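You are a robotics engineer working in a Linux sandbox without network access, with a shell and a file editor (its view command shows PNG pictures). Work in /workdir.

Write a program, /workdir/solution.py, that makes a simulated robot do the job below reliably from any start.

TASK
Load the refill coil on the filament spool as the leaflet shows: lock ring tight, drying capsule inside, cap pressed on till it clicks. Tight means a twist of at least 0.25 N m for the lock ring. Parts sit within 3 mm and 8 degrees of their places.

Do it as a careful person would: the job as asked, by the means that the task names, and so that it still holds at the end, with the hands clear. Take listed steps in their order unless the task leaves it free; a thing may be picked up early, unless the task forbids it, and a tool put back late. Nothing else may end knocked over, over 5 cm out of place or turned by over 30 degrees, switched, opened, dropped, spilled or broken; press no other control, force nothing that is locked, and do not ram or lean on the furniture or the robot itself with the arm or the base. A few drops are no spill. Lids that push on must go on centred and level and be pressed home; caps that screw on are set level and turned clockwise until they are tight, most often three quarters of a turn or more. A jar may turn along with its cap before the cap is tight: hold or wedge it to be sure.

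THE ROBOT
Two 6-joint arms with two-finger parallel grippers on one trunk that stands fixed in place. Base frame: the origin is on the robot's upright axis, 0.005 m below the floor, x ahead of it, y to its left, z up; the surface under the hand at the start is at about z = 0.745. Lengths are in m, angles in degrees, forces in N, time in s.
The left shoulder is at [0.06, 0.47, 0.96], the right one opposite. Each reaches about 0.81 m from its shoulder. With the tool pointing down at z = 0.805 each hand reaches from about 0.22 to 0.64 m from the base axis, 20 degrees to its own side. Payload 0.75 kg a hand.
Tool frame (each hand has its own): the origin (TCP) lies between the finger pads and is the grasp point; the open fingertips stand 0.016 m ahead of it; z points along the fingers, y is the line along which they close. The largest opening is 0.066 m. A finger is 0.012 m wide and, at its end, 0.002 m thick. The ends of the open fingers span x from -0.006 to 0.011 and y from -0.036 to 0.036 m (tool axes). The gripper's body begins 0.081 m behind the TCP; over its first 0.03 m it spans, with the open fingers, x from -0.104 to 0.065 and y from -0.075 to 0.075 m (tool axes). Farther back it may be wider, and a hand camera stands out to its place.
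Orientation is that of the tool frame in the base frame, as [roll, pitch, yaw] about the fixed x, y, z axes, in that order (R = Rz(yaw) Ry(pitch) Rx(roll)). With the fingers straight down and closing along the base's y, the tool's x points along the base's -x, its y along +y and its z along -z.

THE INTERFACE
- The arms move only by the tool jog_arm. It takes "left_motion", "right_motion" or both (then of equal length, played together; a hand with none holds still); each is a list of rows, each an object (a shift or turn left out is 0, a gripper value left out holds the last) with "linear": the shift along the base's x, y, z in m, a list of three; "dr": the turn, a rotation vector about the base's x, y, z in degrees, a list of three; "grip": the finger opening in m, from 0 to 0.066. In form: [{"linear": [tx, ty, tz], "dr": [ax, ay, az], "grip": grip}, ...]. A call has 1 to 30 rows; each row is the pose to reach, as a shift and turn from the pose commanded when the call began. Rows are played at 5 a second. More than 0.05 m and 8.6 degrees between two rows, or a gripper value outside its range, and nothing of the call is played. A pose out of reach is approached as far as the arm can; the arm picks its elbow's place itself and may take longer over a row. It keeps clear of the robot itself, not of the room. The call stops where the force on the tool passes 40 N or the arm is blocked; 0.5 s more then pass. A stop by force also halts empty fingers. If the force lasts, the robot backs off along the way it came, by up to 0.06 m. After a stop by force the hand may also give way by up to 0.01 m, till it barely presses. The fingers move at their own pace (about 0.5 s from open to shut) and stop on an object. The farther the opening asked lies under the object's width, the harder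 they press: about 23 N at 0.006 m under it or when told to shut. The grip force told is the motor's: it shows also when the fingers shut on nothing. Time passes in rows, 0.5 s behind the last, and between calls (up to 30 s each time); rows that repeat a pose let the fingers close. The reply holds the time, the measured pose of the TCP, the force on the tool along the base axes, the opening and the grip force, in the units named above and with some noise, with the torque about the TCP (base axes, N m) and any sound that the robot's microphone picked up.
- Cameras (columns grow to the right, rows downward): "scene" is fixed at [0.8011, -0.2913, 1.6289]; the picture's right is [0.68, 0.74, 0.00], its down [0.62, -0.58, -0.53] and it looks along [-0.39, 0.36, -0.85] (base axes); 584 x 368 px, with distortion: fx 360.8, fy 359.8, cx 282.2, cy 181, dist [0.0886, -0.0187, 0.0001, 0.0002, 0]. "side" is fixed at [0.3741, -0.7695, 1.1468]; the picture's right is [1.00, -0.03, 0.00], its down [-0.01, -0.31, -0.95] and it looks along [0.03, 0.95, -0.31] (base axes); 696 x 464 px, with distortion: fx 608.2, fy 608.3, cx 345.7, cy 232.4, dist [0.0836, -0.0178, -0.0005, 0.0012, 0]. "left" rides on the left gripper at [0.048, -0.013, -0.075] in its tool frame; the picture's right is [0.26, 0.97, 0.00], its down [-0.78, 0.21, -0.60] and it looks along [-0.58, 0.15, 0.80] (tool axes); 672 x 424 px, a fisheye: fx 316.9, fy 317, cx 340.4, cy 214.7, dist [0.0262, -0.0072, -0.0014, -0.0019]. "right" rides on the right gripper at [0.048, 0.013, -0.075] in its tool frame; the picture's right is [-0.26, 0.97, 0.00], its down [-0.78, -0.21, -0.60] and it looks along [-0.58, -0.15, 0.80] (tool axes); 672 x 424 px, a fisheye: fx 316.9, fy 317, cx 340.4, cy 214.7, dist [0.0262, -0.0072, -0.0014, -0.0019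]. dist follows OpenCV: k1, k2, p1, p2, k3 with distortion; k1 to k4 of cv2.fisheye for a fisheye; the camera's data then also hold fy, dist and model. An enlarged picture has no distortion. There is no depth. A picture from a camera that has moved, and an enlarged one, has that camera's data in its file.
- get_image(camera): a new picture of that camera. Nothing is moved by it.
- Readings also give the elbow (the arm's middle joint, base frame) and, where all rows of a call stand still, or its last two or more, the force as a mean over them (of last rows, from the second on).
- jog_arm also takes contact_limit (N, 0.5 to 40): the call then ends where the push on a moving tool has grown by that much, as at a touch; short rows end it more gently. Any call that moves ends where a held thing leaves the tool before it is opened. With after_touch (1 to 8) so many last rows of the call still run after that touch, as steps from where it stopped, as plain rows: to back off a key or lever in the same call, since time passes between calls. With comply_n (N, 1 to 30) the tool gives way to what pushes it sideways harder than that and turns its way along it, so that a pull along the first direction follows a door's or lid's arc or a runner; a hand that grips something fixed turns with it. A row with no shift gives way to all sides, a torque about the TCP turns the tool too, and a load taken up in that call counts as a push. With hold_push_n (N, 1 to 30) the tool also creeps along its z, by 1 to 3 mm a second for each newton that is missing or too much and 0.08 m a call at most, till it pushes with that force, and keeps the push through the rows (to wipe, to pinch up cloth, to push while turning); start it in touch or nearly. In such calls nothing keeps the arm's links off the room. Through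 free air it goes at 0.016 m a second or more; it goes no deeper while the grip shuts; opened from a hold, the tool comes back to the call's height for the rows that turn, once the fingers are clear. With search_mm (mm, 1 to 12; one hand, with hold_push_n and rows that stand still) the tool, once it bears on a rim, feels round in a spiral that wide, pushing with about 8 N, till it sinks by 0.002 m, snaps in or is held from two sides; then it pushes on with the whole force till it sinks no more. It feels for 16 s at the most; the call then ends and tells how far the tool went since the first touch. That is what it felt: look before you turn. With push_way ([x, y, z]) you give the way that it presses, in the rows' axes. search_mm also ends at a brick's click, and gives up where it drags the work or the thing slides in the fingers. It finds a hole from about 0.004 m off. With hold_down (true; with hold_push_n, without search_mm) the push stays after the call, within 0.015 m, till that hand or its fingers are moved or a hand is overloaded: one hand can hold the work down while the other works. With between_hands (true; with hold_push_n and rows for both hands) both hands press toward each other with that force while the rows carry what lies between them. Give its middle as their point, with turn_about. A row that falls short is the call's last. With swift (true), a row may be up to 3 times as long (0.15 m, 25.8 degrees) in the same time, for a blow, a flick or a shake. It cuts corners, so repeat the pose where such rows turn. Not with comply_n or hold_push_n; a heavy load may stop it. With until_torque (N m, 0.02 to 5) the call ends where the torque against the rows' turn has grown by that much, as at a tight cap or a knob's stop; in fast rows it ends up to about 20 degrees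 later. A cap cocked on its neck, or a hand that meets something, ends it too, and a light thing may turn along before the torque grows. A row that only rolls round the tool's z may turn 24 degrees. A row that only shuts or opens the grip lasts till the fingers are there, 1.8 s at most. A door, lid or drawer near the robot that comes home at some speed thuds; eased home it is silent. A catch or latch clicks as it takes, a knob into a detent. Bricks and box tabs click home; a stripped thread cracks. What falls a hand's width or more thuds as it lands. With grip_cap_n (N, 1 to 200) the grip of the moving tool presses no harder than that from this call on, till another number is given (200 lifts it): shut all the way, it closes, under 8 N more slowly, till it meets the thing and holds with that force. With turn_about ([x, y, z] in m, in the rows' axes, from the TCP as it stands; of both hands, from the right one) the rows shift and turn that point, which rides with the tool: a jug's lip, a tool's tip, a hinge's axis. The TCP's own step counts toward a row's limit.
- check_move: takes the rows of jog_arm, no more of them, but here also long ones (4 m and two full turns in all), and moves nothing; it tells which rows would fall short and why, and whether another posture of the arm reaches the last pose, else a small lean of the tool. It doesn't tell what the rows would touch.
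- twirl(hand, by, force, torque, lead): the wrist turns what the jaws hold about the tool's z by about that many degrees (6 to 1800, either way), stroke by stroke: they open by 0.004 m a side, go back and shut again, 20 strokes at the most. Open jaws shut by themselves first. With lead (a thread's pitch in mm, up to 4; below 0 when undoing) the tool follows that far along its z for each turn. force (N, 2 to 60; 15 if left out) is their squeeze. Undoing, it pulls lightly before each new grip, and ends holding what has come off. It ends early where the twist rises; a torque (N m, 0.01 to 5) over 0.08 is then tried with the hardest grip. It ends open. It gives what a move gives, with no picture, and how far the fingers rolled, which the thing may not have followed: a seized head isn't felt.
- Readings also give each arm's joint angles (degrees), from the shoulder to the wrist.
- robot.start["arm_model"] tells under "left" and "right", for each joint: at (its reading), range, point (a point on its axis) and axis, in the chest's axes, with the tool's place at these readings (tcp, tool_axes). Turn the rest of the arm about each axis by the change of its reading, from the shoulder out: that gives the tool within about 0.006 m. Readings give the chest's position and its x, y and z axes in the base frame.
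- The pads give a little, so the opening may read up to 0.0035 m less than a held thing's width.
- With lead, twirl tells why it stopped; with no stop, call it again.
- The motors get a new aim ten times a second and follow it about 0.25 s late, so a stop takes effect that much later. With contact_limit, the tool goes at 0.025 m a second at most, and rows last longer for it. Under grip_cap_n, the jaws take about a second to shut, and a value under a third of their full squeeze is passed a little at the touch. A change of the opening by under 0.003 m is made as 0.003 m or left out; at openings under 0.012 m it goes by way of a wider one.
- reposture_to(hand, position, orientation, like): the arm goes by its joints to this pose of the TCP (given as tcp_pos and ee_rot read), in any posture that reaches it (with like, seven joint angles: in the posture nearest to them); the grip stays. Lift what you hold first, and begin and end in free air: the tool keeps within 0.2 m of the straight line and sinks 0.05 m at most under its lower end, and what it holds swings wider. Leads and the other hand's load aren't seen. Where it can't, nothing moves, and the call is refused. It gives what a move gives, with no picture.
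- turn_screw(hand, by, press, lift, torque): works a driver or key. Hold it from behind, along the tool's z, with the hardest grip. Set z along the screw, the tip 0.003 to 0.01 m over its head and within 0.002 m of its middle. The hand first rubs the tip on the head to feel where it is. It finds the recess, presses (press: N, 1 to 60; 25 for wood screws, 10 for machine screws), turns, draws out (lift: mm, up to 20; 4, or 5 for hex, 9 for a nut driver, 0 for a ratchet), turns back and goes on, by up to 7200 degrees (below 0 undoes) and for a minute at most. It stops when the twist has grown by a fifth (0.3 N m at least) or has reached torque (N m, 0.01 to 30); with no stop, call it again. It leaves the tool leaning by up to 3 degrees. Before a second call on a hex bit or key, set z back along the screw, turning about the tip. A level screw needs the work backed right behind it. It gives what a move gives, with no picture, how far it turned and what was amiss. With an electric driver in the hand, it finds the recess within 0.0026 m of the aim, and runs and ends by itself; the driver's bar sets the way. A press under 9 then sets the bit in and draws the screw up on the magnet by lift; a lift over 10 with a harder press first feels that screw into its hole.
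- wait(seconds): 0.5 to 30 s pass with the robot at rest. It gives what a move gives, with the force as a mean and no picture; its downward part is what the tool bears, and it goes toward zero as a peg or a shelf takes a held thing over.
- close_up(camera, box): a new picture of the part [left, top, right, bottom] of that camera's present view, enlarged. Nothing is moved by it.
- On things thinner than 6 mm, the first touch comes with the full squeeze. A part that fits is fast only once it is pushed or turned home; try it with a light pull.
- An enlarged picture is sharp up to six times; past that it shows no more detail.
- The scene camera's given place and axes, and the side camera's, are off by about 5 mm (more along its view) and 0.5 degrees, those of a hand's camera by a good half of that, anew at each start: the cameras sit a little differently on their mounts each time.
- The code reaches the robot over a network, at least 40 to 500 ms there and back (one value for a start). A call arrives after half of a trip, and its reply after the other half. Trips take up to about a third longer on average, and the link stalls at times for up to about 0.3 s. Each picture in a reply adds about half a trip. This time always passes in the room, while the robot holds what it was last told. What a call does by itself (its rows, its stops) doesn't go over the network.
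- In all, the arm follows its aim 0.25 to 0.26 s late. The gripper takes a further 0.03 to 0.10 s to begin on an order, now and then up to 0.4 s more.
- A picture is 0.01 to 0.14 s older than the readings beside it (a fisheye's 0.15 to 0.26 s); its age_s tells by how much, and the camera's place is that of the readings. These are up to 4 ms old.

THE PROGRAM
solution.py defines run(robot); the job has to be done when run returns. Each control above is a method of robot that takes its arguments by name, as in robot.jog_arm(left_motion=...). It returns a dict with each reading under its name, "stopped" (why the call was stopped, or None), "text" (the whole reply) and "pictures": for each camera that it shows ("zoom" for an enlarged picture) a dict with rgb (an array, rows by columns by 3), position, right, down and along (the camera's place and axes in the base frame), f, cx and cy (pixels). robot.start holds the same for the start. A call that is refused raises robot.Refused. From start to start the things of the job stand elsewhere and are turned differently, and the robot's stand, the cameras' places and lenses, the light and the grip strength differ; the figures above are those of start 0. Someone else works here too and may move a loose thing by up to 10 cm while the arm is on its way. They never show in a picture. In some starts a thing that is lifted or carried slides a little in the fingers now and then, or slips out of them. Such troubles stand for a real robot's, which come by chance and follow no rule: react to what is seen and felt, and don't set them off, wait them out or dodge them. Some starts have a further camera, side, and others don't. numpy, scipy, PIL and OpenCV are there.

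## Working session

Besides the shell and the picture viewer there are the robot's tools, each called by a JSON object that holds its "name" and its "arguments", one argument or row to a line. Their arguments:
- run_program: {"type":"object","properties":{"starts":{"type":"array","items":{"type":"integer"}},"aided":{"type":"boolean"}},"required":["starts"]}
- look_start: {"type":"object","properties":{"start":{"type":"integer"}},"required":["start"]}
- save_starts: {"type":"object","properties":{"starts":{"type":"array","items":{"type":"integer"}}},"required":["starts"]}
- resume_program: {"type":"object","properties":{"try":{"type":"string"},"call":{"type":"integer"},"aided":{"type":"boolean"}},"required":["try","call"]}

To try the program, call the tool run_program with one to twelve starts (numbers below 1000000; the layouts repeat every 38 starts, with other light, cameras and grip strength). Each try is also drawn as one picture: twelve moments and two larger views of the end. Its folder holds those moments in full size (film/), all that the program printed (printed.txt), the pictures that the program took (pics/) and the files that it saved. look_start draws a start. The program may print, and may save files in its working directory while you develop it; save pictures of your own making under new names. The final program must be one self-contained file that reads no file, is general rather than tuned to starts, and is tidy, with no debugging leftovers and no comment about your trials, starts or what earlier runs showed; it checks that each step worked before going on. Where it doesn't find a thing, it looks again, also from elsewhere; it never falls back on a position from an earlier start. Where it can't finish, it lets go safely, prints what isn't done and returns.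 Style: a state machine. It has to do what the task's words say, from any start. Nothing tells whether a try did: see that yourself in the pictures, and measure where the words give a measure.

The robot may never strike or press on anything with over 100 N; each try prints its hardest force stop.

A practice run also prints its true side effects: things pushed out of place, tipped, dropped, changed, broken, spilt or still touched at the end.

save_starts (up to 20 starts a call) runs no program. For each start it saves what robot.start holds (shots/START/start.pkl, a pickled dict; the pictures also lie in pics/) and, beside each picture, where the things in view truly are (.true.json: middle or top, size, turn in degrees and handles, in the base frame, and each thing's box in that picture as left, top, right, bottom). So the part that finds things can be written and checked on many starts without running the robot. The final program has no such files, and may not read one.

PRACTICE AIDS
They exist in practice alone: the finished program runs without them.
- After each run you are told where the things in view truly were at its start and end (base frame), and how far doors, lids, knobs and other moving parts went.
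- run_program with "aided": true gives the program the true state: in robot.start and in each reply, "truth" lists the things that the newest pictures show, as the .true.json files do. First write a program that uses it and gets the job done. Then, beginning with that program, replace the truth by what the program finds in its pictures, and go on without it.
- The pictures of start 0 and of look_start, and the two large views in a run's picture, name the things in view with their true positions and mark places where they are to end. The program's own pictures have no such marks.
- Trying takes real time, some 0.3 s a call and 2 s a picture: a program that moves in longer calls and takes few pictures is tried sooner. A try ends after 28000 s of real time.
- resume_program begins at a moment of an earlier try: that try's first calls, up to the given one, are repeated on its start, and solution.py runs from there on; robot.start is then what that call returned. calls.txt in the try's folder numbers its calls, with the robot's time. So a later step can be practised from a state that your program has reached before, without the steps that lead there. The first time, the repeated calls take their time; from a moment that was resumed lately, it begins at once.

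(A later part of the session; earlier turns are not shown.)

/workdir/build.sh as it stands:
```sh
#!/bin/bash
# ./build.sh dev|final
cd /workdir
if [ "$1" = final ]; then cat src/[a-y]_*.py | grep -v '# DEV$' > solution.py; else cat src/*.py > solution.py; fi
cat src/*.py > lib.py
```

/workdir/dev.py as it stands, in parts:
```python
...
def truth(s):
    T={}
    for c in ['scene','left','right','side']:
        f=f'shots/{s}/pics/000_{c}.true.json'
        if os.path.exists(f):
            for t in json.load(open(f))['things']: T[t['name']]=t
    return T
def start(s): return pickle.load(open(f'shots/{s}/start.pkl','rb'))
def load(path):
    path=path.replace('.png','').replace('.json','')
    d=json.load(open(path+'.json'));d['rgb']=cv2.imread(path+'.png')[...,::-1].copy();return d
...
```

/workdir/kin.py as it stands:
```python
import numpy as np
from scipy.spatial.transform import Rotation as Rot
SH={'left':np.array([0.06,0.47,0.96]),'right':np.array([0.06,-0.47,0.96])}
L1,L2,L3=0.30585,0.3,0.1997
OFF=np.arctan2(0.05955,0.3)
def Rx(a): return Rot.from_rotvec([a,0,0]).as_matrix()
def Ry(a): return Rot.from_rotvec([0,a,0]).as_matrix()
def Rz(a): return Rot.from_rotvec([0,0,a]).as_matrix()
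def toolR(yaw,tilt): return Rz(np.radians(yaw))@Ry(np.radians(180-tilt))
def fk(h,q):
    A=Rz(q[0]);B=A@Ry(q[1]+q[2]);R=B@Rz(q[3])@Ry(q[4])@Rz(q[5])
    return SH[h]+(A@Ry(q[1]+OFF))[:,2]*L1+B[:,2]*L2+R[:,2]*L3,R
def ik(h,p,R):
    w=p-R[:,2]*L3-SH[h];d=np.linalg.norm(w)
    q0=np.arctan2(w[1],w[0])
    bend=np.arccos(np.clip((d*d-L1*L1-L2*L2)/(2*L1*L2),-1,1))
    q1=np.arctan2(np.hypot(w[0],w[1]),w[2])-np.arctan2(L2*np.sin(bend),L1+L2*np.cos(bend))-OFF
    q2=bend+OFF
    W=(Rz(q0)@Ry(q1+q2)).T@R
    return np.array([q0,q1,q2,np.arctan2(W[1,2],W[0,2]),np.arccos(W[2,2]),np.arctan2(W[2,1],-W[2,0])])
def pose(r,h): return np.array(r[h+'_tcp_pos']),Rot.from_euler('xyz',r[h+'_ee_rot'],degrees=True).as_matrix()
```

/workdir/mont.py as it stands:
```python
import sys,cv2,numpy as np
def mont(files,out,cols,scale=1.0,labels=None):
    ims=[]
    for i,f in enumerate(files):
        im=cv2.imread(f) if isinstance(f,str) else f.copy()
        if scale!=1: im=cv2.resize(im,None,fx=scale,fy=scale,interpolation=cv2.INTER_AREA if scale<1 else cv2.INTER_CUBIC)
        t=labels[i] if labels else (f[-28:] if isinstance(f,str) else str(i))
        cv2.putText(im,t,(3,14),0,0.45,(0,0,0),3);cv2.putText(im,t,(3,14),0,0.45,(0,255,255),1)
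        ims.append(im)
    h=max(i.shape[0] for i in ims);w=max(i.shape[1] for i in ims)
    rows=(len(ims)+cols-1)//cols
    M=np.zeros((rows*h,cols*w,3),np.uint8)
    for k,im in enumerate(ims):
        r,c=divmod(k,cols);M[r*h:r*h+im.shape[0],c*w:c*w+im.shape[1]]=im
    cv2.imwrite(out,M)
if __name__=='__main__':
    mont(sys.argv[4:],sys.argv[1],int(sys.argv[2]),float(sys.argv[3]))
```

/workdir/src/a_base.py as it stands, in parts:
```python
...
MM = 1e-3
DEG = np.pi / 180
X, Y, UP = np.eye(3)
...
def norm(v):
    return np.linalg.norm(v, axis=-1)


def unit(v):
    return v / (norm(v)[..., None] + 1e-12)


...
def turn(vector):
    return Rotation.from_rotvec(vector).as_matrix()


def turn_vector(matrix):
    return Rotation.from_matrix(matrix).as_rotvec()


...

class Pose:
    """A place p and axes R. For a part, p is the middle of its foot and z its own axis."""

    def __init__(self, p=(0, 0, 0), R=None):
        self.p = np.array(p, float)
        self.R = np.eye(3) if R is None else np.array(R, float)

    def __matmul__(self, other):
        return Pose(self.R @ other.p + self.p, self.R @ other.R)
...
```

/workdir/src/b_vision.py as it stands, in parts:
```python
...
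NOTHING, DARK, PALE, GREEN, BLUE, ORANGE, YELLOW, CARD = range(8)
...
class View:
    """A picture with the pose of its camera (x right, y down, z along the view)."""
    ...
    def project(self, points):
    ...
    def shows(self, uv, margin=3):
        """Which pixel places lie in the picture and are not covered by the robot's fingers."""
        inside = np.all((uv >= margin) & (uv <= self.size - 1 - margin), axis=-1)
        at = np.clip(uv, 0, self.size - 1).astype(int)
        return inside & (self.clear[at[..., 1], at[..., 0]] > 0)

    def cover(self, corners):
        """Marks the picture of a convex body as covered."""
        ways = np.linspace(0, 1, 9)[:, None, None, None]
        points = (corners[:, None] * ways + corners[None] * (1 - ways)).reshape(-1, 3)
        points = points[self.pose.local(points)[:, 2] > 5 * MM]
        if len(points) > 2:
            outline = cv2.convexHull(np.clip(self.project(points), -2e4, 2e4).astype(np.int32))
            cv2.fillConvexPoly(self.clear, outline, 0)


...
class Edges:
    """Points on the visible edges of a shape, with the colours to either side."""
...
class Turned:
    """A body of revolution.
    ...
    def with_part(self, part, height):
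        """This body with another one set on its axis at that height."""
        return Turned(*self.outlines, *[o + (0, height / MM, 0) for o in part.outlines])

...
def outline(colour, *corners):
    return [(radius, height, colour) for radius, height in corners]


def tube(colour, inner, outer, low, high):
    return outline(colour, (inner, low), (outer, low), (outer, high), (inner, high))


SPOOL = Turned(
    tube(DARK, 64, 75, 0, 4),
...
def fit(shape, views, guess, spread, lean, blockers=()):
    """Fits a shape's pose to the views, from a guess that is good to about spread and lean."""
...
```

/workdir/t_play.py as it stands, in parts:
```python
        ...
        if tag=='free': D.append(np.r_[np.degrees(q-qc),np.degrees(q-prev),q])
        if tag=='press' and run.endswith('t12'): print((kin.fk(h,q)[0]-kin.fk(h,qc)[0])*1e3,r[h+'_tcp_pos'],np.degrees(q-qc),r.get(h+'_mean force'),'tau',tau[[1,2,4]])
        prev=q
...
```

View /workdir/start0/pics/000_scene.png

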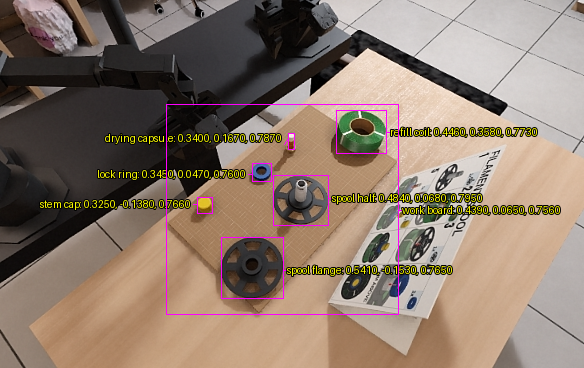

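View /workdir/start0/pics/000_side.png

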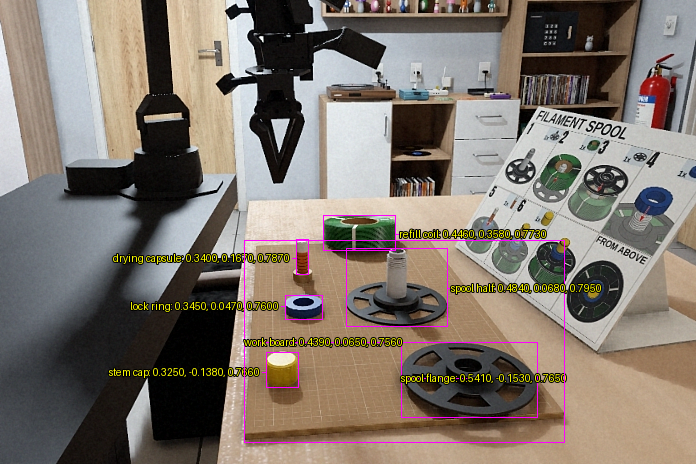

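```bash
cd /workdir && cat > t_kp.py <<'E'
from dev import *
import kin
from scipy.spatial.transform import Rotation as Rot
def jac(h,q):
    p,R=kin.fk(h,q);J=[]
    for e in np.eye(6):
        p2,R2=kin.fk(h,q+1e-6*e);J.append(np.r_[p2-p,Rot.from_matrix(R2@R.T).as_rotvec()]/1e-6)
    return np.array(J).T
for run in sorted(glob.glob('runs/007_*')):
    log=pickle.load(open(run+'/log.pkl','rb'))
    E=[];T=[];G=[]
    for tag,h,q,r in log:
        if r['stopped']: break
        qa=kin.ik(h,*kin.pose(r,h))
        if abs(qa-q).max()>0.3: continue
        F=np.r_[r[h+'_force'],r[h+'_ft_torque']]
        E.append(qa-q);T.append(jac(h,qa).T@F);G.append([0.306*np.sin(qa[1]+.2),0.3*np.sin(qa[1]+qa[2])])
        if tag=='press' and run.endswith('12'): print(np.degrees(qa-q),F,T[-1])
    E=np.array(E);T=np.array(T);G=np.array(G)
    print(run)
    for j in range(6):
        A=np.c_[E[:,j],np.ones(len(E))]
        if j in(1,2):A=np.c_[A,G]
        x=np.linalg.lstsq(A,T[:,j],rcond=None)[0];print('  j',j+1,x,'res',(T[:,j]-A@x).std().round(3))
print(log[-1][3]['text'])
E
python3 t_kp.py; python3 - <<'E'
import sys;sys.path.insert(0,'/workdir')
import os;os.chdir('/workdir')
from dev import *
import kin
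N=['spool half','refill coil','spool flange','lock ring','drying capsule','stem cap']
names=set()
for s in range(28):
    T=truth(s);names|=set(T)
    print(s,' | '.join('%.2f,%.2f L%.2f R%.2f'%(*T[n]['centre'][:2],*[np.linalg.norm((np.array(T[n]['centre'])-kin.SH[h])[:2]) for h in('left','right')]) if n in T else '-' for n in N))
print(names);print(truth(0))
E
```

```text
[-0.03  0.29  0.45 -0.26  0.06  0.22] [-0.4   0.7   0.5   0.01  0.09 -0.03] [ 0.43 -0.16  0.02  0.08  0.08  0.04]
[-0.03 -0.17  0.67 -0.45  0.41  0.49] [-9.7  -1.5  10.5  -0.03  0.23 -0.01] [-0.1  -4.22  0.04 -0.    0.68  0.01]
[-0.06 -1.11  0.94 -0.42  0.77  0.44] [-23.    -2.8   23.    -0.09   0.51  -0.01] [ 0.23 -8.9   0.67  0.01  1.74 -0.  ]
runs/007_start12
  j 1 [-1.92 -0.05] res 0.259
  j 2 [ 34.63  -9.86 -12.71  43.34] res 0.881
  j 3 [71.14 -0.67 -0.34  0.1 ] res 0.621
  j 4 [ 5.4 -0. ] res 0.061
  j 5 [51.34 -0.13] res 0.534
  j 6 [2.57 0.  ] res 0.036
runs/007_start19
  j 1 [16.95  0.06] res 0.237
  j 2 [ 93.52  -8.92 -16.29  37.8 ] res 1.5
  j 3 [81.4  -3.18 -5.15 12.36] res 0.753
  j 4 [4.37 0.03] res 0.067
  j 5 [83.68 -0.19] res 0.473
  j 6 [0.93 0.  ] res 0.033
runs/007_start26
  j 1 [-3.59 -0.  ] res 0.333
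  j 2 [ 76.87  -9.87 -16.38  42.61] res 1.29
  j 3 [85.4  -2.98 -2.5  10.09] res 0.582
  j 4 [4.68 0.02] res 0.062
  j 5 [48.4  -0.24] res 0.493
  j 6 [0.19 0.  ] res 0.036
time: 145.2
left_tcp_pos: [0.6954, 0.6185, 0.8975]
left_ee_rot: [-175.4, 31.5, -161.0]
left_force: [1.4, 0.1, -1.8]
left_ft_torque: [0.06, -0.06, 0.0]
left_grip_width: 0.066
left_finger_force: 0.0
left_joint angles: [-13.7, 45.0, 0.0, 57.1, 2.5, 46.3, 2.7]
left_elbow: [0.307, 0.5301, 1.1298]
right_tcp_pos: [0.6651, -0.3861, 0.7595]
right_ee_rot: [-179.9, 32.2, -172.2]
right_force: [3.6, 0.6, -3.1]
right_ft_torque: [-0.01, -0.1, 0.01]
right_grip_width: 0.0
right_finger_force: 22.3
right_joint angles: [8.0, 49.3, 0.0, 78.1, -0.7, 20.5, 0.8]
right_elbow: [0.3239, -0.433, 1.111]
right joints allow a turn about the tool's z of: [170.0, -170.0]
chest position: [0.0002, 0.0001, 0.9601]
chest axes: [[1.0, 0.0, 0.0], [0.0, 1.0, 0.0], [0.0, 0.0, 1.0]]
0 0.48,0.07 L0.58 R0.68 | 0.45,0.36 L0.40 R0.91 | 0.54,-0.15 L0.79 R0.58 | 0.34,0.05 L0.51 R0.59 | 0.34,0.17 L0.41 R0.70 | 0.33,-0.14 L0.66 R0.42
1 0.59,0.08 L0.66 R0.76 | 0.53,0.28 L0.51 R0.89 | 0.63,-0.14 L0.84 R0.66 | 0.45,0.06 L0.57 R0.66 | 0.47,0.13 L0.53 R0.73 | 0.38,0.05 L0.53 R0.61
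2 0.50,-0.05 L0.68 R0.60 | 0.51,0.22 L0.51 R0.82 | 0.49,-0.27 L0.86 R0.47 | 0.35,-0.09 L0.63 R0.48 | 0.41,0.07 L0.53 R0.64 | 0.30,0.08 L0.46 R0.60
3 0.57,0.05 L0.67 R0.73 | 0.56,0.30 L0.53 R0.92 | 0.58,-0.17 L0.82 R0.60 | 0.43,0.05 L0.56 R0.64 | 0.44,-0.02 L0.62 R0.59 | 0.39,0.19 L0.44 R0.73
4 0.50,0.03 L0.62 R0.67 | 0.41,0.28 L0.39 R0.83 | 0.55,-0.18 L0.81 R0.56 | 0.36,0.01 L0.55 R0.57 | 0.39,0.09 L0.51 R0.65 | 0.27,0.03 L0.49 R0.55
5 0.49,0.14 L0.54 R0.75 | 0.37,0.36 L0.33 R0.88 | 0.44,-0.09 L0.68 R0.54 | 0.38,0.07 L0.52 R0.62 | 0.34,0.18 L0.40 R0.71 | 0.28,0.19 L0.36 R0.69
6 0.48,-0.01 L0.64 R0.62 | 0.45,0.24 L0.45 R0.81 | 0.44,-0.25 L0.81 R0.44 | 0.36,0.04 L0.53 R0.59 | 0.36,-0.06 L0.61 R0.51 | 0.30,-0.11 L0.63 R0.43
7 0.47,0.03 L0.60 R0.65 | 0.43,0.28 L0.42 R0.84 | 0.46,-0.17 L0.75 R0.50 | 0.33,-0.02 L0.56 R0.53 | 0.36,0.04 L0.52 R0.59 | 0.33,-0.15 L0.67 R0.42
8 0.60,-0.01 L0.72 R0.71 | 0.63,0.20 L0.63 R0.88 | 0.59,-0.24 L0.88 R0.58 | 0.47,0.04 L0.60 R0.66 | 0.48,0.11 L0.55 R0.72 | 0.45,0.18 L0.49 R0.76
9 0.58,0.03 L0.69 R0.72 | 0.52,0.28 L0.50 R0.88 | 0.62,-0.20 L0.87 R0.62 | 0.46,0.04 L0.59 R0.65 | 0.45,0.13 L0.51 R0.71 | 0.46,-0.18 L0.77 R0.49
10 0.50,0.06 L0.61 R0.69 | 0.47,0.30 L0.44 R0.87 | 0.51,-0.14 L0.76 R0.56 | 0.37,-0.01 L0.57 R0.56 | 0.36,0.16 L0.43 R0.70 | 0.33,-0.09 L0.62 R0.47
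11 0.58,-0.05 L0.74 R0.67 | 0.59,0.15 L0.62 R0.82 | 0.61,-0.26 L0.91 R0.59 | 0.44,-0.07 L0.66 R0.56 | 0.44,0.05 L0.56 R0.64 | 0.37,-0.24 L0.77 R0.39
12 0.50,0.11 L0.57 R0.72 | 0.43,0.37 L0.38 R0.92 | 0.47,-0.11 L0.72 R0.55 | 0.36,0.09 L0.48 R0.64 | 0.40,0.21 L0.42 R0.76 | 0.33,0.15 L0.42 R0.68
13 0.54,0.00 L0.67 R0.67 | 0.56,0.26 L0.54 R0.89 | 0.52,-0.19 L0.81 R0.54 | 0.40,-0.03 L0.60 R0.56 | 0.46,0.13 L0.52 R0.72 | 0.36,-0.13 L0.67 R0.45
14 0.54,-0.03 L0.69 R0.66 | 0.56,0.25 L0.54 R0.87 | 0.44,-0.27 L0.83 R0.43 | 0.41,-0.09 L0.66 R0.51 | 0.42,0.04 L0.56 R0.63 | 0.34,0.06 L0.50 R0.60
15 0.48,0.09 L0.57 R0.69 | 0.50,0.28 L0.48 R0.87 | 0.42,-0.15 L0.71 R0.49 | 0.35,0.09 L0.48 R0.63 | 0.35,0.15 L0.43 R0.68 | 0.27,0.13 L0.40 R0.64
16 0.54,-0.10 L0.74 R0.60 | 0.53,0.15 L0.56 R0.78 | 0.51,-0.31 L0.90 R0.48 | 0.40,-0.14 L0.70 R0.48 | 0.43,-0.09 L0.67 R0.53 | 0.30,-0.22 L0.73 R0.35
17 0.57,-0.15 L0.81 R0.60 | 0.55,0.09 L0.62 R0.74 | 0.59,-0.35 L0.98 R0.54 | 0.43,-0.18 L0.75 R0.47 | 0.46,-0.09 L0.68 R0.55 | 0.34,-0.21 L0.74 R0.38
18 0.51,-0.13 L0.75 R0.56 | 0.55,0.07 L0.63 R0.73 | 0.53,-0.35 L0.94 R0.48 | 0.37,-0.13 L0.67 R0.46 | 0.40,-0.06 L0.63 R0.53 | 0.32,-0.21 L0.73 R0.37
19 0.50,0.10 L0.57 R0.72 | 0.53,0.33 L0.49 R0.93 | 0.50,-0.10 L0.72 R0.58 | 0.35,0.11 L0.47 R0.65 | 0.37,0.18 L0.42 R0.72 | 0.32,0.00 L0.54 R0.54
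20 0.51,-0.04 L0.68 R0.63 | 0.55,0.20 L0.56 R0.83 | 0.35,-0.24 L0.77 R0.37 | 0.37,-0.07 L0.62 R0.51 | 0.41,0.08 L0.52 R0.65 | 0.38,0.17 L0.44 R0.72
21 0.47,0.04 L0.59 R0.66 | 0.44,0.32 L0.40 R0.88 | 0.48,-0.15 L0.75 R0.53 | 0.33,-0.01 L0.55 R0.53 | 0.33,0.08 L0.47 R0.61 | 0.31,0.19 L0.38 R0.71
22 0.46,-0.12 L0.71 R0.53 | 0.47,0.12 L0.54 R0.71 | 0.44,-0.31 L0.87 R0.41 | 0.32,-0.16 L0.68 R0.40 | 0.36,-0.06 L0.61 R0.51 | 0.32,-0.30 L0.82 R0.31
23 0.49,-0.03 L0.66 R0.62 | 0.49,0.24 L0.49 R0.83 | 0.51,-0.22 L0.82 R0.51 | 0.37,-0.03 L0.58 R0.54 | 0.37,0.04 L0.53 R0.60 | 0.28,-0.12 L0.63 R0.41
24 0.58,-0.16 L0.82 R0.61 | 0.54,0.08 L0.62 R0.73 | 0.56,-0.36 L0.97 R0.51 | 0.44,-0.21 L0.78 R0.46 | 0.48,-0.12 L0.72 R0.55 | 0.40,-0.29 L0.83 R0.38
25 0.52,0.07 L0.61 R0.71 | 0.43,0.28 L0.41 R0.84 | 0.46,-0.14 L0.73 R0.52 | 0.39,0.07 L0.52 R0.64 | 0.38,0.14 L0.47 R0.69 | 0.33,-0.06 L0.60 R0.49
26 0.49,0.11 L0.56 R0.73 | 0.46,0.39 L0.41 R0.95 | 0.47,-0.07 L0.68 R0.57 | 0.35,0.10 L0.47 R0.64 | 0.35,0.19 L0.40 R0.72 | 0.34,-0.06 L0.60 R0.50
27 0.53,0.03 L0.64 R0.68 | 0.48,0.30 L0.45 R0.88 | 0.48,-0.17 L0.77 R0.51 | 0.39,-0.01 L0.58 R0.57 | 0.42,0.15 L0.48 R0.72 | 0.34,-0.09 L0.62 R0.48
{'spool flange', 'stem cap', 'spool half', 'refill coil', 'drying capsule', 'spool leaflet', 'work board', 'lock ring'}
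{'refill coil': {'name': 'refill coil', 'centre': [0.446, 0.358, 0.773], 'size': [0.141, 0.139, 0.041], 'yaw': -12.0, 'tilt': 7, 'foot_top_z': [0.743, 0.804], 'box': [323, 215, 395, 250]}, 'spool flange': {'name': 'spool flange', 'centre': [0.541, -0.153, 0.765], 'size': [0.152, 0.15, 0.024], 'yaw': -71.0, 'tilt': 0, 'foot_top_z': [0.753, 0.777], 'box': [401, 342, 537, 417]}, 'drying capsule': {'name': 'drying capsule', 'centre': [0.34, 0.167, 0.787], 'size': [0.018, 0.018, 0.068], 'yaw': -85.0, 'tilt': 0, 'foot_top_z': [0.753, 0.821], 'box': [296, 239, 308, 274]}, 'lock ring': {'name': 'lock ring', 'centre': [0.345, 0.047, 0.76], 'size': [0.054, 0.054, 0.014], 'yaw': -85.0, 'tilt': 0, 'foot_top_z': [0.753, 0.767], 'box': [285, 295, 322, 319]}, 'stem cap': {'name': 'stem cap', 'centre': [0.325, -0.138, 0.766], 'size': [0.036, 0.036, 0.027], 'yaw': -12.0, 'tilt': 0, 'foot_top_z': [0.753, 0.78], 'box': [266, 352, 298, 387]}, 'work board': {'name': 'work board', 'centre': [0.439, 0.065, 0.756], 'size': [0.58, 0.34, 0.022], 'yaw': -85.0, 'tilt': 0, 'foot_top_z': [0.745, 0.767], 'box': [244, 240, 564, 442]}, 'spool half': {'name': 'spool half', 'centre': [0.484, 0.068, 0.795], 'size': [0.152, 0.15, 0.084], 'yaw': -85.0, 'tilt': 0, 'foot_top_z': [0.753, 0.837], 'box': [346, 248, 447, 326]}}
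```

```bash
cd /workdir && ls tmp pics runs | head -100; cat start0/pics/000_left.json; cat start0/pics/000_side.json
```

```text
pics:

runs:
003_start5
004_start5
005_start4
006_start13
006_start2
006_start23
006_start4
007_start12
007_start19
007_start26

tmp:
f_13.png
f_2.png
f_23.png
f_4.png
flange.png
m1.png
m2.png
m3.png
spool.png
{"position": [0.2516, 0.1746, 1.1541], "right": [-0.254, 0.9671, 0.0149], "down": [0.7832, 0.1967, 0.5898], "along": [0.5675, 0.1615, -0.8074], "f": 316.9, "cx": 340.4, "cy": 214.7, "fy": 317.0, "dist": [0.0262, -0.0072, -0.0014, -0.0019], "model": "fisheye", "age_s": 0.207}{"position": [0.3741, -0.7695, 1.1468], "right": [0.9994, -0.0345, 0.0], "down": [-0.0107, -0.311, -0.9504], "along": [0.0328, 0.9498, -0.3112], "f": 608.2, "cx": 345.7, "cy": 232.4, "fy": 608.3, "dist": [0.0836, -0.0178, -0.0005, 0.0012, 0], "model": "radial", "age_s": 0.069}
```

```bash
cd /workdir && python3 - <<'E'
from dev import *
import kin
from scipy.spatial.transform import Rotation as Rot
R=[]
def q_of(r,h): return np.radians(np.delete(r[h+'_joint angles'],2)*([-1,1,1,-1,1,-1] if h=='left' else 1))
for s in range(28):
    d=start(s)
    for h in('left','right'):
        p,Q=kin.fk(h,q_of(d,h));p2,Q2=kin.pose(d,h);R.append(np.r_[(p2-p)*1e3,Rot.from_matrix(Q2@Q.T).as_rotvec(degrees=True),np.array(d['chest position'])*1e3])
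print(np.mean(R,0),np.std(R,0))
R=[]
for run in sorted(glob.glob('runs/007_*')):
    for tag,h,q,r in pickle.load(open(run+'/log.pkl','rb')):
        p,Q=kin.fk(h,q_of(r,h));p2,Q2=kin.pose(r,h);R.append(np.r_[(p2-p)*1e3,Rot.from_matrix(Q2@Q.T).as_rotvec(degrees=True)])
print(np.mean(R,0),np.std(R,0))
log=pickle.load(open('runs/007_start19/log.pkl','rb'))
print(np.array([r['right_tcp_pos'] for t,h,q,r in log if h=='left'])[5:15]*1e3)
print(np.array([r['right_joint angles']+r['right_ee_rot']+r['right_force']+r['right_ft_torque'] for t,h,q,r in log if h=='left'])[5:15])
print(start(3)['arm_model']); print(start(3).keys())
E
```

```text
[  0.04   0.    -0.08  -0.    -0.04   0.    -0.06  -0.01 959.99] [0.22 0.22 0.3  0.05 0.04 0.07 0.09 0.1  0.09]
[ 0.1  -0.02 -0.03  0.   -0.05 -0.01] [0.24 0.3  0.34 0.05 0.06 0.06]
[[348.9 -42.3 959.5]
 [348.9 -42.3 959.5]
 [348.9 -42.3 959.5]
 [348.9 -42.3 959.5]
 [348.9 -42.3 959.5]
 [348.9 -42.3 959.5]
 [348.9 -42.3 959.5]
 [348.9 -42.3 959.5]
 [348.9 -42.3 959.5]
 [348.9 -42.3 959.5]]
[[  56.     34.9     0.     57.6     0.     88.6    55.7  -179.1    -0.6  -179.7     0.4     1.3     1.6    -0.06    0.04    0.  ]
 [  56.     34.9     0.     57.6     0.     88.6    55.7  -179.1    -0.6  -179.7     0.1     0.1    -0.1    -0.08    0.02   -0.01]
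 [  56.     34.9     0.     57.6     0.     88.6    55.7  -179.1    -0.6  -179.7     0.4     0.9     0.5    -0.03    0.     -0.01]
 [  56.     34.9     0.     57.6     0.     88.6    55.7  -179.1    -0.6  -179.7     0.4     0.8     1.3    -0.06    0.03   -0.02]
 [  56.     34.9     0.     57.6     0.     88.6    55.7  -179.1    -0.6  -179.7     0.3     1.4     0.     -0.1     0.03   -0.02]
 [  56.     34.9     0.     57.6     0.     88.6    55.7  -179.1    -0.6  -179.7     0.6     2.1     0.2    -0.06    0.01   -0.01]
 [  56.     34.9     0.     57.6     0.     88.6    55.7  -179.1    -0.6  -179.7     0.6     0.7     0.7    -0.06    0.02    0.01]
 [  56.     34.9     0.     57.6     0.     88.6    55.7  -179.1    -0.6  -179.7     0.7     0.8    -0.1    -0.05    0.02    0.01]
 [  56.     34.9     0.     57.6     0.     88.6    55.7  -179.1    -0.6  -179.7     0.1     0.4     0.7    -0.08    0.02    0.01]
 [  56.     34.9     0.     57.6     0.     88.6    55.7  -179.1    -0.6  -179.7    -0.1     1.5     0.1    -0.04    0.03   -0.02]]
{'left': {'at': [40.51, 6.77, 0.0, 84.41, -0.06, 89.73, 40.35], 'range': [[-175.0, 175.0], [-104.0, 70.0], [0.0, 0.0], [2.0, 178.0], [-175.0, 175.0], [-105.0, 126.0], [-175.0, 175.0]], 'point': [[0.06, 0.47, -0.0481], [0.06, 0.47, 0.0], [0.06, 0.47, 0.0], [0.1319, 0.4086, 0.2909], [0.2839, 0.2787, 0.2868], [0.3599, 0.2138, 0.2847], [0.3587, 0.2149, 0.18]], 'axis': [[0.0, 0.0, -1.0], [0.6495, 0.7603, 0.0], [0.0, 0.0, 0.0], [0.6495, 0.7603, 0.0], [-0.7602, 0.6494, 0.0206], [0.6496, 0.7603, 0.001], [0.0114, -0.0111, 0.9999]], 'slides': [False, False, False, False, False, False, False], 'tcp': [0.3577, 0.216, 0.085], 'tool_axes': [[-0.9999, 0.002, 0.0106], [0.0021, 0.9999, 0.0111], [-0.0106, 0.0111, -0.9999]]}, 'right': {'at': [61.03, 19.7, 0.0,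 61.85, 0.06, 99.39, 60.73], 'range': [[-175.0, 175.0], [-104.0, 70.0], [0.0, 0.0], [2.0, 178.0], [-175.0, 175.0], [-105.0, 126.0], [-175.0, 175.0]], 'point': [[0.06, -0.47, -0.048], [0.06, -0.47, 0.0], [0.06, -0.47, 0.0], [0.1361, -0.3325, 0.2624], [0.232, -0.1594, 0.2918], [0.2799, -0.0729, 0.3065], [0.279, -0.0743, 0.2017]], 'axis': [[0.0, 0.0, 1.0], [-0.8748, 0.4844, 0.0], [0.0, 0.0, 0.0], [-0.8748, 0.4844, 0.0], [0.4792, 0.8653, 0.147], [-0.8749, 0.4843, 0.001], [-0.0088, -0.0138, -0.9999]], 'slides': [False, False, False, False, False, False, False], 'tcp': [0.2782, -0.0756, 0.1068], 'tool_axes': [[-1.0, -0.0044, 0.008], [-0.0045, 0.9999, -0.0138], [-0.008, -0.0138, -0.9999]]}}
dict_keys(['stopped', 'text', 'time', 'left_tcp_pos', 'left_ee_rot', 'left_force', 'left_ft_torque', 'left_grip_width', 'left_finger_force', 'left_joint angles', 'left_elbow', 'right_tcp_pos', 'right_ee_rot', 'right_force', 'right_ft_torque', 'right_grip_width', 'right_finger_force', 'right_joint angles', 'right_elbow', 'chest position', 'chest axes', 'pictures', 'arm_model'])
```

View /workdir/tmp/spool.png

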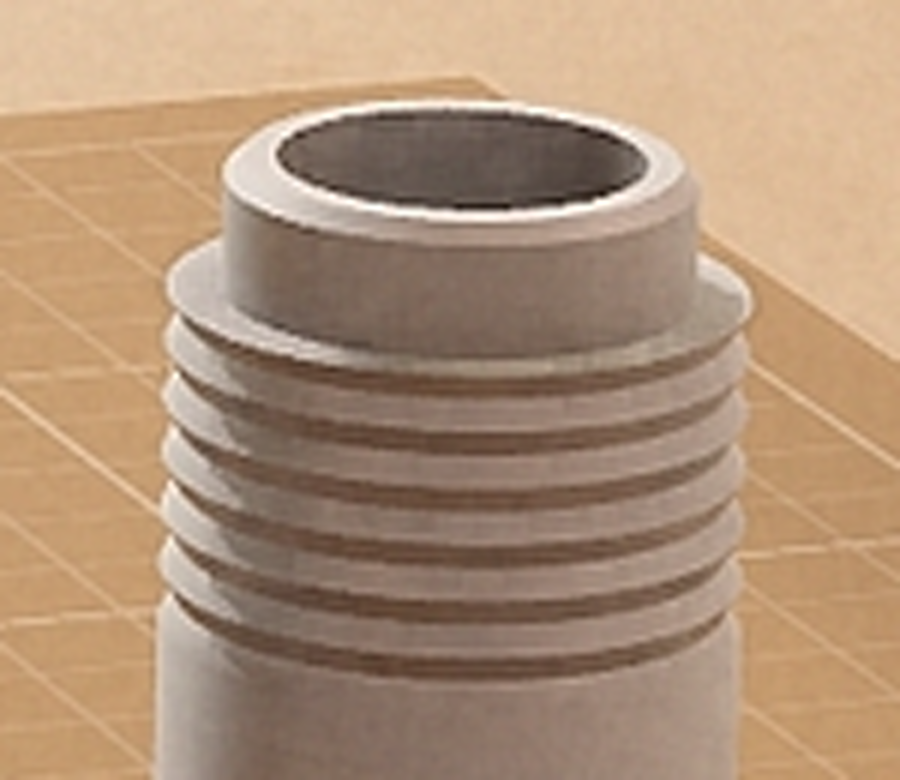

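```bash
cd /workdir && python3 - <<'E'
import re
s=open('src/b_vision.py').read()
a=s.index('SPOOL = Turned(');b=s.index('# ---',a)
s=s[:a]+'''WHEEL = Turned(
    tube(DARK, 63.8, 75, 0, 4),
    outline(DARK, (15, 0), (40.7, 0), (40.7, 4), (34.2, 4), (34.2, 11.8), (31.2, 14.8), (15, 14.8)))
STEM = Turned(outline(PALE, (9.55, 14.8), (14.95, 14.8), (14.95, 76.6), (12.05, 76.6),
                      (12.05, 82.7), (10.85, 84), (9.55, 84)))
SPOOL = WHEEL.with_part(STEM, 0)
COIL = Turned(tube(GREEN, 37.8, 70, 0, 40), tube(CARD, 34.9, 37.8, 0, 40))
FLANGE = Turned(
    tube(DARK, 63.9, 75, 8, 12),
    outline(DARK, (15.7, 0), (32, 0), (34, 2), (34, 8), (40.75, 8), (40.75, 12), (24.9, 12),
            (24.9, 24), (15.7, 24)))
RING = Turned(tube(BLUE, 15.4, 26.5, 0, 14))
CAPSULE = Turned(outline(ORANGE, (0, 0), (7.3, 0), (9, 1.7), (9, 48), (0, 48)),
                 outline(PALE, (0, 48), (9, 48), (9, 66.3), (7.3, 68), (0, 68)))
CAP = Turned(outline(YELLOW, (12.4, 0), (18, 0), (18, 24.6), (16, 26.7), (0, 26.7), (0, 23),
                     (12.4, 23)))


class Fingers:
    """A hand's two fingers at some opening, in its tool frame."""
    # Straight edges that the hand's camera sees, in mm: ends, points on it, way into the finger.
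    LINES = (((8.9, 2.9, 16), (15.2, 16.1, -15), 20, (-1, -1, 0)),
             ((9.5, 0.1, 17.1), (-0.5, 0, 16.7), 8, (0, 1, -1)),
             ((-1.2, 0.1, 16), (-12.4, 3.2, -15), 20, (0, 1, 0)))
    # Cross-sections in mm: x from, x to, y from, y to, z.
    SECTIONS = ((-1.5, 10, 0, 3, 17), (-13, 16, 2, 16.5, -15), (-30, 30, 2, 24, -58))
    pivot = UP * 16 * MM
    radius = 30 * MM

    def __init__(self, opening):
        self.opening = opening

    def placed(self, points, side):
        return (np.array(points) * MM + Y * self.opening / 2) * (1, side, 1)

    def edges(self, eye, step):
        pieces = []
        for side in (-1, 1):
            for start, end, count, inward in self.LINES:
                start, end = self.placed([start, end], side)
                points = start + np.linspace(0.15, 0.85, count)[:, None] * (end - start)
                pieces.append((points, 0 * points + unit(end - start),
                               0 * points + np.multiply(inward, (1, side, 1))))
        points, along, inward = [np.vstack(a) for a in zip(*pieces)]
        return Edges(points, along, inward, np.full(len(points), DARK),
                     np.full(len(points), NOTHING))

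    def pieces(self, margin=0):
        """The corners of the convex pieces that make up the fingers, grown by margin (mm)."""
        rims = [[(x, y, z + margin) for x in (x0 - margin, x1 + margin)
                 for y in (y0 - margin, y1 + margin)] for x0, x1, y0, y1, z in self.SECTIONS]
        return [self.placed(front + back, side) for side in (-1, 1)
                for front, back in zip(rims, rims[1:])]


'''+s[b:]
s=s.replace('''    def cover(self, corners):''','''    def box_round(self, points):
        """The part of the picture that holds these points, or None if too little of it shows."""
        uv = self.project(points)
        low = np.maximum(np.floor(uv.min(0)), 0)
        high = np.minimum(np.ceil(uv.max(0)), self.size)
        return [int(v) for v in (*low, *high)] if np.all(high - low >= 16) else None

    def cover(self, corners):''')
open('src/b_vision.py','w').write(s)

s=open('src/a_base.py').read()
a=s.index('class Pose:')
s=s[:a]+'''def spin(axis, angle):
    """The turn, or the batch of turns, by angle about an axis."""
    return turn(np.multiply.outer(angle, axis))


class Pose:
    """A place p and axes R, or a batch of them.

    For a part, p is the middle of its foot and z its own axis.
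    """

    def __init__(self, p=(0, 0, 0), R=None):
        self.p = np.array(p, float)
        self.R = np.eye(3) if R is None else np.array(R, float)

    def __matmul__(self, other):
        return Pose((self.R @ other.p[..., None])[..., 0] + self.p, self.R @ other.R)

    def __getitem__(self, index):
        return Pose(self.p[index], self.R[index])

    @property
    def axis(self):
        return self.R[..., 2]

    def inverse(self):
        return Pose(-self.R.T @ self.p, self.R.T)

    def apply(self, points):
        place = self.p[:, None] if self.p.ndim > 1 else self.p
        return np.asarray(points, float) @ np.swapaxes(self.R, -1, -2) + place

    def local(self, points):
        return (np.asarray(points, float) - self.p) @ self.R

    def at(self, height):
        return self.p + height * self.axis

    def shifted(self, shift):
        return Pose(self.p + shift, self.R)

    def turned(self, R, about):
        return Pose(R @ (self.p - about) + about, R @ self.R)

    def toward(self, other, share):
        """The pose, or the batch of poses, that share of the way to the other one."""
        return Pose(self.p + np.multiply.outer(share, other.p - self.p),
                    spin(turn_vector(other.R @ self.R.T), share) @ self.R)


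'''
open('src/a_base.py','w').write(s)
E
cat > src/d_arm.py <<'E'
# ---------------------------------------------------------------------------------------------
# Arms
# ---------------------------------------------------------------------------------------------

WIDE_OPEN = 66 * MM


class Chain:
    """The links and joints of one arm."""
    UPPER_ARM, FOREARM, HAND = 0.30585, 0.3, 0.1997
    ELBOW_SET = 11.227 * DEG
    LOWEST = np.array([-150, -90, 28, -150, 10, -155]) * DEG
    HIGHEST = np.array([150, 64, 168, 150, 118, 155]) * DEG

    def __init__(self, shoulder):
        self.shoulder = np.array(shoulder, float)

    def links(self, q):
        """The joints' axes, a point on each axis, and the tool's pose."""
        waist = spin(UP, q[0])
        forearm = waist @ spin(Y, q[1] + q[2])
        rolled = forearm @ spin(UP, q[3])
        R = rolled @ spin(Y, q[4]) @ spin(UP, q[5])
        elbow = self.shoulder + self.UPPER_ARM * waist @ spin(Y, q[1] + self.ELBOW_SET)[:, 2]
        wrist = elbow + self.FOREARM * forearm[:, 2]
        axes = np.array([UP, waist[:, 1], waist[:, 1], forearm[:, 2], rolled[:, 1], R[:, 2]])
        points = np.array([self.shoulder, self.shoulder, elbow, wrist, wrist, wrist])
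        return axes, points, Pose(wrist + self.HAND * R[:, 2], R)

    def tool(self, q):
        return self.links(q)[2]

    def slopes(self, q, point):
        """How a point that rides with the tool shifts and turns as each joint turns."""
        axes, points, _ = self.links(q)
        return np.hstack([np.cross(axes, point - points), axes]).T

    def overhang(self, q):
        """How far out from the shoulder the wrist is."""
        return (self.UPPER_ARM * np.sin(q[1] + self.ELBOW_SET)
                + self.FOREARM * np.sin(q[1] + q[2]))

    def joints(self, tool):
        """The joint angles for a tool pose, or for a batch of them."""
        wrist = tool.at(-self.HAND) - self.shoulder
        upper, fore = self.UPPER_ARM, self.FOREARM
        bend = np.arccos(np.clip((norm(wrist) ** 2 - upper ** 2 - fore ** 2) / (2 * upper * fore),
                                 -1, 1))
        waist = np.arctan2(wrist[..., 1], wrist[..., 0])
        shoulder = (np.arctan2(norm(wrist[..., :2]), wrist[..., 2])
                    - np.arctan2(fore * np.sin(bend), upper + fore * np.cos(bend)))
        W = spin(Y, -shoulder - bend) @ spin(UP, -waist) @ tool.R
        return np.stack([waist, shoulder - self.ELBOW_SET, bend + self.ELBOW_SET,
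                         np.arctan2(W[..., 1, 2], W[..., 0, 2]),
                         np.arccos(np.clip(W[..., 2, 2], -1, 1)),
                         np.arctan2(W[..., 2, 1], -W[..., 2, 0])], axis=-1)

    def room(self, q):
        """How far the joint nearest to the end of its working range is from that end."""
        return np.minimum(q - self.LOWEST, self.HIGHEST - q).min(-1)


def eased(rows):
    """Shares of a way for so many rows, with a gentle start and a gentler end."""
    time = np.arange(1, rows + 1) / rows
    return 1 - (1 - time ** 1.7) ** 2


class Arm:
    """One arm with its gripper and camera.

    Joint angles and tool poses are the true ones: the readings plus the offsets that were
    measured with the camera. Each joint trails its aim by a lag that depends on the way it last
    moved; the aims allow for it, and each free move measures it anew.
    """
    FINGERS_FROM_CAMERA = {"left": (48.39, -12.96, -73.75), "right": (48.54, 12.16, -74.18)}

    def __init__(self, robot, side):
        self.robot, self.side = robot, side
        mirror = 1 if side == "right" else -1
        self.signs = np.array([mirror, 1, 1, mirror, 1, mirror])
        self.chain = Chain((0.06, -0.47 * mirror, 0.96))
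        self.offsets = np.zeros(6)
        self.mount = Pose()
        self.ways = np.zeros(6, int)
        self.extra_lag = np.zeros((3, 6))
        self.note(robot.start)
        self.aim = self.read.copy()
        self.aim_known = False
        self.grip = WIDE_OPEN

    def note(self, reply):
        """Takes the readings from a reply."""
        def reading(name):
            return np.array(reply[f"{self.side}_{name}"], float)

        angles = np.delete(reading("joint angles"), 2) * self.signs * DEG
        place = self.chain.tool(angles).p
        slopes = self.chain.slopes(angles, place)[:3]
        self.read = angles + slopes.T @ np.linalg.solve(slopes @ slopes.T + 0.003 * np.eye(3),
                                                        reading("tcp_pos") - place)
        self.opening = float(reading("grip_width"))
        self.force = reading("mean force" if f"{self.side}_mean force" in reply else "force")
        self.torque = reading("ft_torque")
        self.text = reply["text"]

    @property
    def q(self):
        return self.read + self.offsets

    @property
    def tool(self):
        return self.chain.tool(self.q)

    def lag(self, q, ways):
        """By how much each joint stands off its aim after moving these ways."""
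        overhang = max(self.chain.overhang(q), 0.15)
        sag = np.array([0, 3 * overhang - 0.24, 0.47, 0, 0.08, 0.02])
        play = np.array([0.1, 1.6 * overhang, 0.32, 0.18, 0.12, 0.08])
        return (sag - ways * play) * DEG + self.extra_lag[ways, np.arange(6)]

    def send(self, aims, **options):
        """Plays one row for each aim. Returns whether all of them were played."""
        for first in range(0, len(aims), 30):
            start = self.chain.tool(self.aim)
            poses = [self.chain.tool(aim) for aim in aims[first:first + 30]]
            rows = [{"linear": (pose.p - start.p).tolist(),
                     "dr": (turn_vector(pose.R @ start.R.T) / DEG).tolist(),
                     "grip": float(self.grip)} for pose in poses]
            reply = self.robot.jog_arm(**{f"{self.side}_motion": rows}, **options)
            self.note(reply)
            self.aim = aims[first + len(rows) - 1]
            dev_reply(self, reply)  # DEV
            if reply["stopped"]:
                self.aim, self.aim_known = self.read.copy(), False
                return False
        return True

    def follow(self, path, free=True, **options):
        """Moves through these joint angles, one row each; free tells that nothing is touched."""
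        aims, last = [], self.q
        for q in path:
            moved = np.abs(q - last) > 0.015 * DEG
            self.ways = np.where(moved, np.sign(q - last), self.ways).astype(int)
            last = np.where(moved, q, last)
            aims.append(q - self.offsets - self.lag(q, self.ways))
        played = self.send(aims + aims[-1:], **options)
        if played and free:
            surprise = self.read - self.aim - self.lag(self.q, self.ways)
            self.extra_lag[self.ways, np.arange(6)] += surprise
            self.extra_lag = np.clip(self.extra_lag, -1.2 * DEG, 1.2 * DEG)
        return played

    def renew_aim(self):
        """Sets the motors' aim outright, so that it is known again. Needs free air."""
        self.ways[:] = 0
        self.aim = self.read - self.lag(self.q, self.ways)
        pose = self.chain.tool(self.aim)
        angles = Rotation.from_matrix(pose.R).as_euler("xyz", degrees=True)
        self.note(self.robot.reposture_to(hand=self.side, position=pose.p.tolist(),
                                          orientation=angles.tolist()))
        self.aim_known = True

    def travel(self, goal):
        """Goes through free air to a tool pose, by the joints."""
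        if not self.aim_known:
            self.renew_aim()
        start = self.q
        way = self.chain.joints(goal) - start
        poses = [self.chain.tool(start + share * way) for share in np.linspace(0, 1, 11)]
        pace = max(max(norm(b.p - a.p) / 0.022, norm(turn_vector(b.R @ a.R.T)) / (4 * DEG))
                   for a, b in zip(poses, poses[1:]))
        rows = 3 + int(max(10 * pace, np.abs(way).max() / (5 * DEG)))
        return self.follow(start + np.outer(eased(rows), way))

    def glide(self, goal, speed=0.05, free=True, **options):
        """Goes to a tool pose along a straight line, at about that speed (m/s)."""
        start = self.tool
        turning = max(norm(turn_vector(goal.R @ start.R.T)),
                      np.abs(self.chain.joints(goal) - self.q).max())
        rows = 3 + int(max(5 * norm(goal.p - start.p) / speed, turning / (3.5 * DEG)))
        return self.follow(self.chain.joints(start.toward(goal, eased(rows))), free, **options)

    def settle(self, goal, within, speed=0.05):
        """Glides to a tool pose and closes in on it until the readings agree."""
        for _ in range(6):
            if not self.glide(goal, speed):
                return False
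            miss = self.tool.p - goal.p
            dev_log("  settle", self.side, miss / MM, (self.q - self.chain.joints(goal)) / DEG)  # DEV
            if norm(miss * (1, 1, 0.4)) < within:
                break
        return True

    def set_grip(self, opening, **options):
        self.grip = float(np.clip(opening, 0, WIDE_OPEN))
        self.send([self.aim] * 4, **options)

    def view_of(self, picture):
        """A view from a picture of this hand's camera, with the camera's true pose."""
        view = View(picture)
        view.pose = self.tool @ self.mount @ self.chain.tool(self.read).inverse() @ view.pose
        for piece in Fingers(self.opening).pieces(margin=1):
            view.cover(self.tool.apply(piece))
        return view


E
cat > src/z_dev.py <<'E'
import pickle
np.set_printoptions(precision=2, suppress=True, linewidth=200)
DEVLOG = []
def dev_log(*a): print(*a)
def dev_reply(arm, reply):
    DEVLOG.append((arm.side, arm.aim.copy(), arm.read.copy(), arm.offsets.copy(), {k: v for k, v in reply.items() if k != 'pictures'}))
    odd = [l for l in reply['text'].split('\n') if not l.startswith(('time', 'left_', 'right_', 'chest', 'left joints', 'right joints')) or 'reach' in l]
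    if odd or reply['stopped']: print('   !!', reply['time'], arm.side, reply['stopped'], odd)
E
cat > src/zz_exp.py <<'E'
def run(robot):
    T={t['name']:t for t in robot.start['truth']}
    spool=Pose(np.array(T['spool half']['centre'])-SPOOL.pivot)
    arms=[Arm(robot,s) for s in ('left','right')]
    data=[]
    def stance(arm,target,back,up,tilt,yaw):
        d=target-arm.chain.shoulder;a=np.arctan2(d[1],d[0])+yaw*DEG
        R=spin(UP,a)@spin(Y,np.pi-tilt*DEG)
        return Pose(target+spin(UP,a)@[-back,0,up],R)
    def park(arm):
        arm.travel(Pose(arm.chain.shoulder+[0.3,0,0.02],spin(Y,np.pi-15*DEG)))
    for arm in arms: park(arm)
    for arm in arms:
        for back,up,tilt,yaw in ((0.15,0.2,10,0),(0.1,0.15,30,-40),(0.1,0.15,30,40),(0.08,0.1,40,0),(0.0,0.125,38,0)):
            g=stance(arm,spool.p,back,up,tilt,yaw);print(arm.side,arm.chain.joints(g)/DEG,arm.chain.room(arm.chain.joints(g))/DEG)
            arm.travel(g);print('  travel',(arm.tool.p-g.p)/MM)
            arm.settle(g,0.15*MM)
            pic=robot.get_image(camera=arm.side)['pictures'][arm.side];v=arm.view_of(pic)
            f=fit(SPOOL,[v],spool,15*MM,5*DEG)
            print(' fit',f.support,f.count,(f.pose.p-spool.p)/MM,f.pose.axis/DEG)
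            c=f.pose.at(0.06);box=v.box_round(c+0.04*np.vstack([np.eye(3),-np.eye(3)]))
            z=robot.close_up(camera=arm.side,box=box)['pictures']['zoom']
            data.append((arm.side,arm.read.copy(),pic,z))
        rng=np.random.default_rng(0)
        for i in range(8):
            g2=g.shifted(rng.uniform(-2,2,3)*MM);print('small',(g2.p-arm.tool.p)/MM)
            arm.settle(g2,0.15*MM)
            z=robot.close_up(camera=arm.side,box=box)['pictures']['zoom']
            data.append((arm.side,arm.read.copy(),None,z))
        if arm.side=='left':
            v=View(robot.start['pictures']['side']);robot.close_up(camera='side',box=v.box_round(arm.tool.at(-0.08)+0.17*np.vstack([np.eye(3),-np.eye(3)])))
            v=View(robot.start['pictures']['scene']);robot.close_up(camera='scene',box=v.box_round(arm.tool.at(-0.08)+0.17*np.vstack([np.eye(3),-np.eye(3)])))
        park(arm)
    pickle.dump((data,T,DEVLOG),open('log.pkl','wb'))
E
./build.sh dev && python3 -c "
from lib import *
c=Chain((0.06,.47,.96));q=np.radians([20,30,70,30,40,-20]);print(c.joints(c.tool(q))/DEG, c.joints(c.tool(q).toward(c.tool(q+.1),eased(4)))/DEG, np.diff(eased(20)).max()*20)"
```

```text
[ 20.  30.  70.  30.  40. -20.] [[ 21.06  30.52  71.59  30.67  40.98 -18.7 ]
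 [ 23.02  32.12  73.92  32.4   42.89 -16.58]
 [ 24.89  34.44  75.35  34.59  44.82 -14.92]
 [ 25.73  35.73  75.73  35.73  45.73 -14.27]] 1.4484860302141378
```

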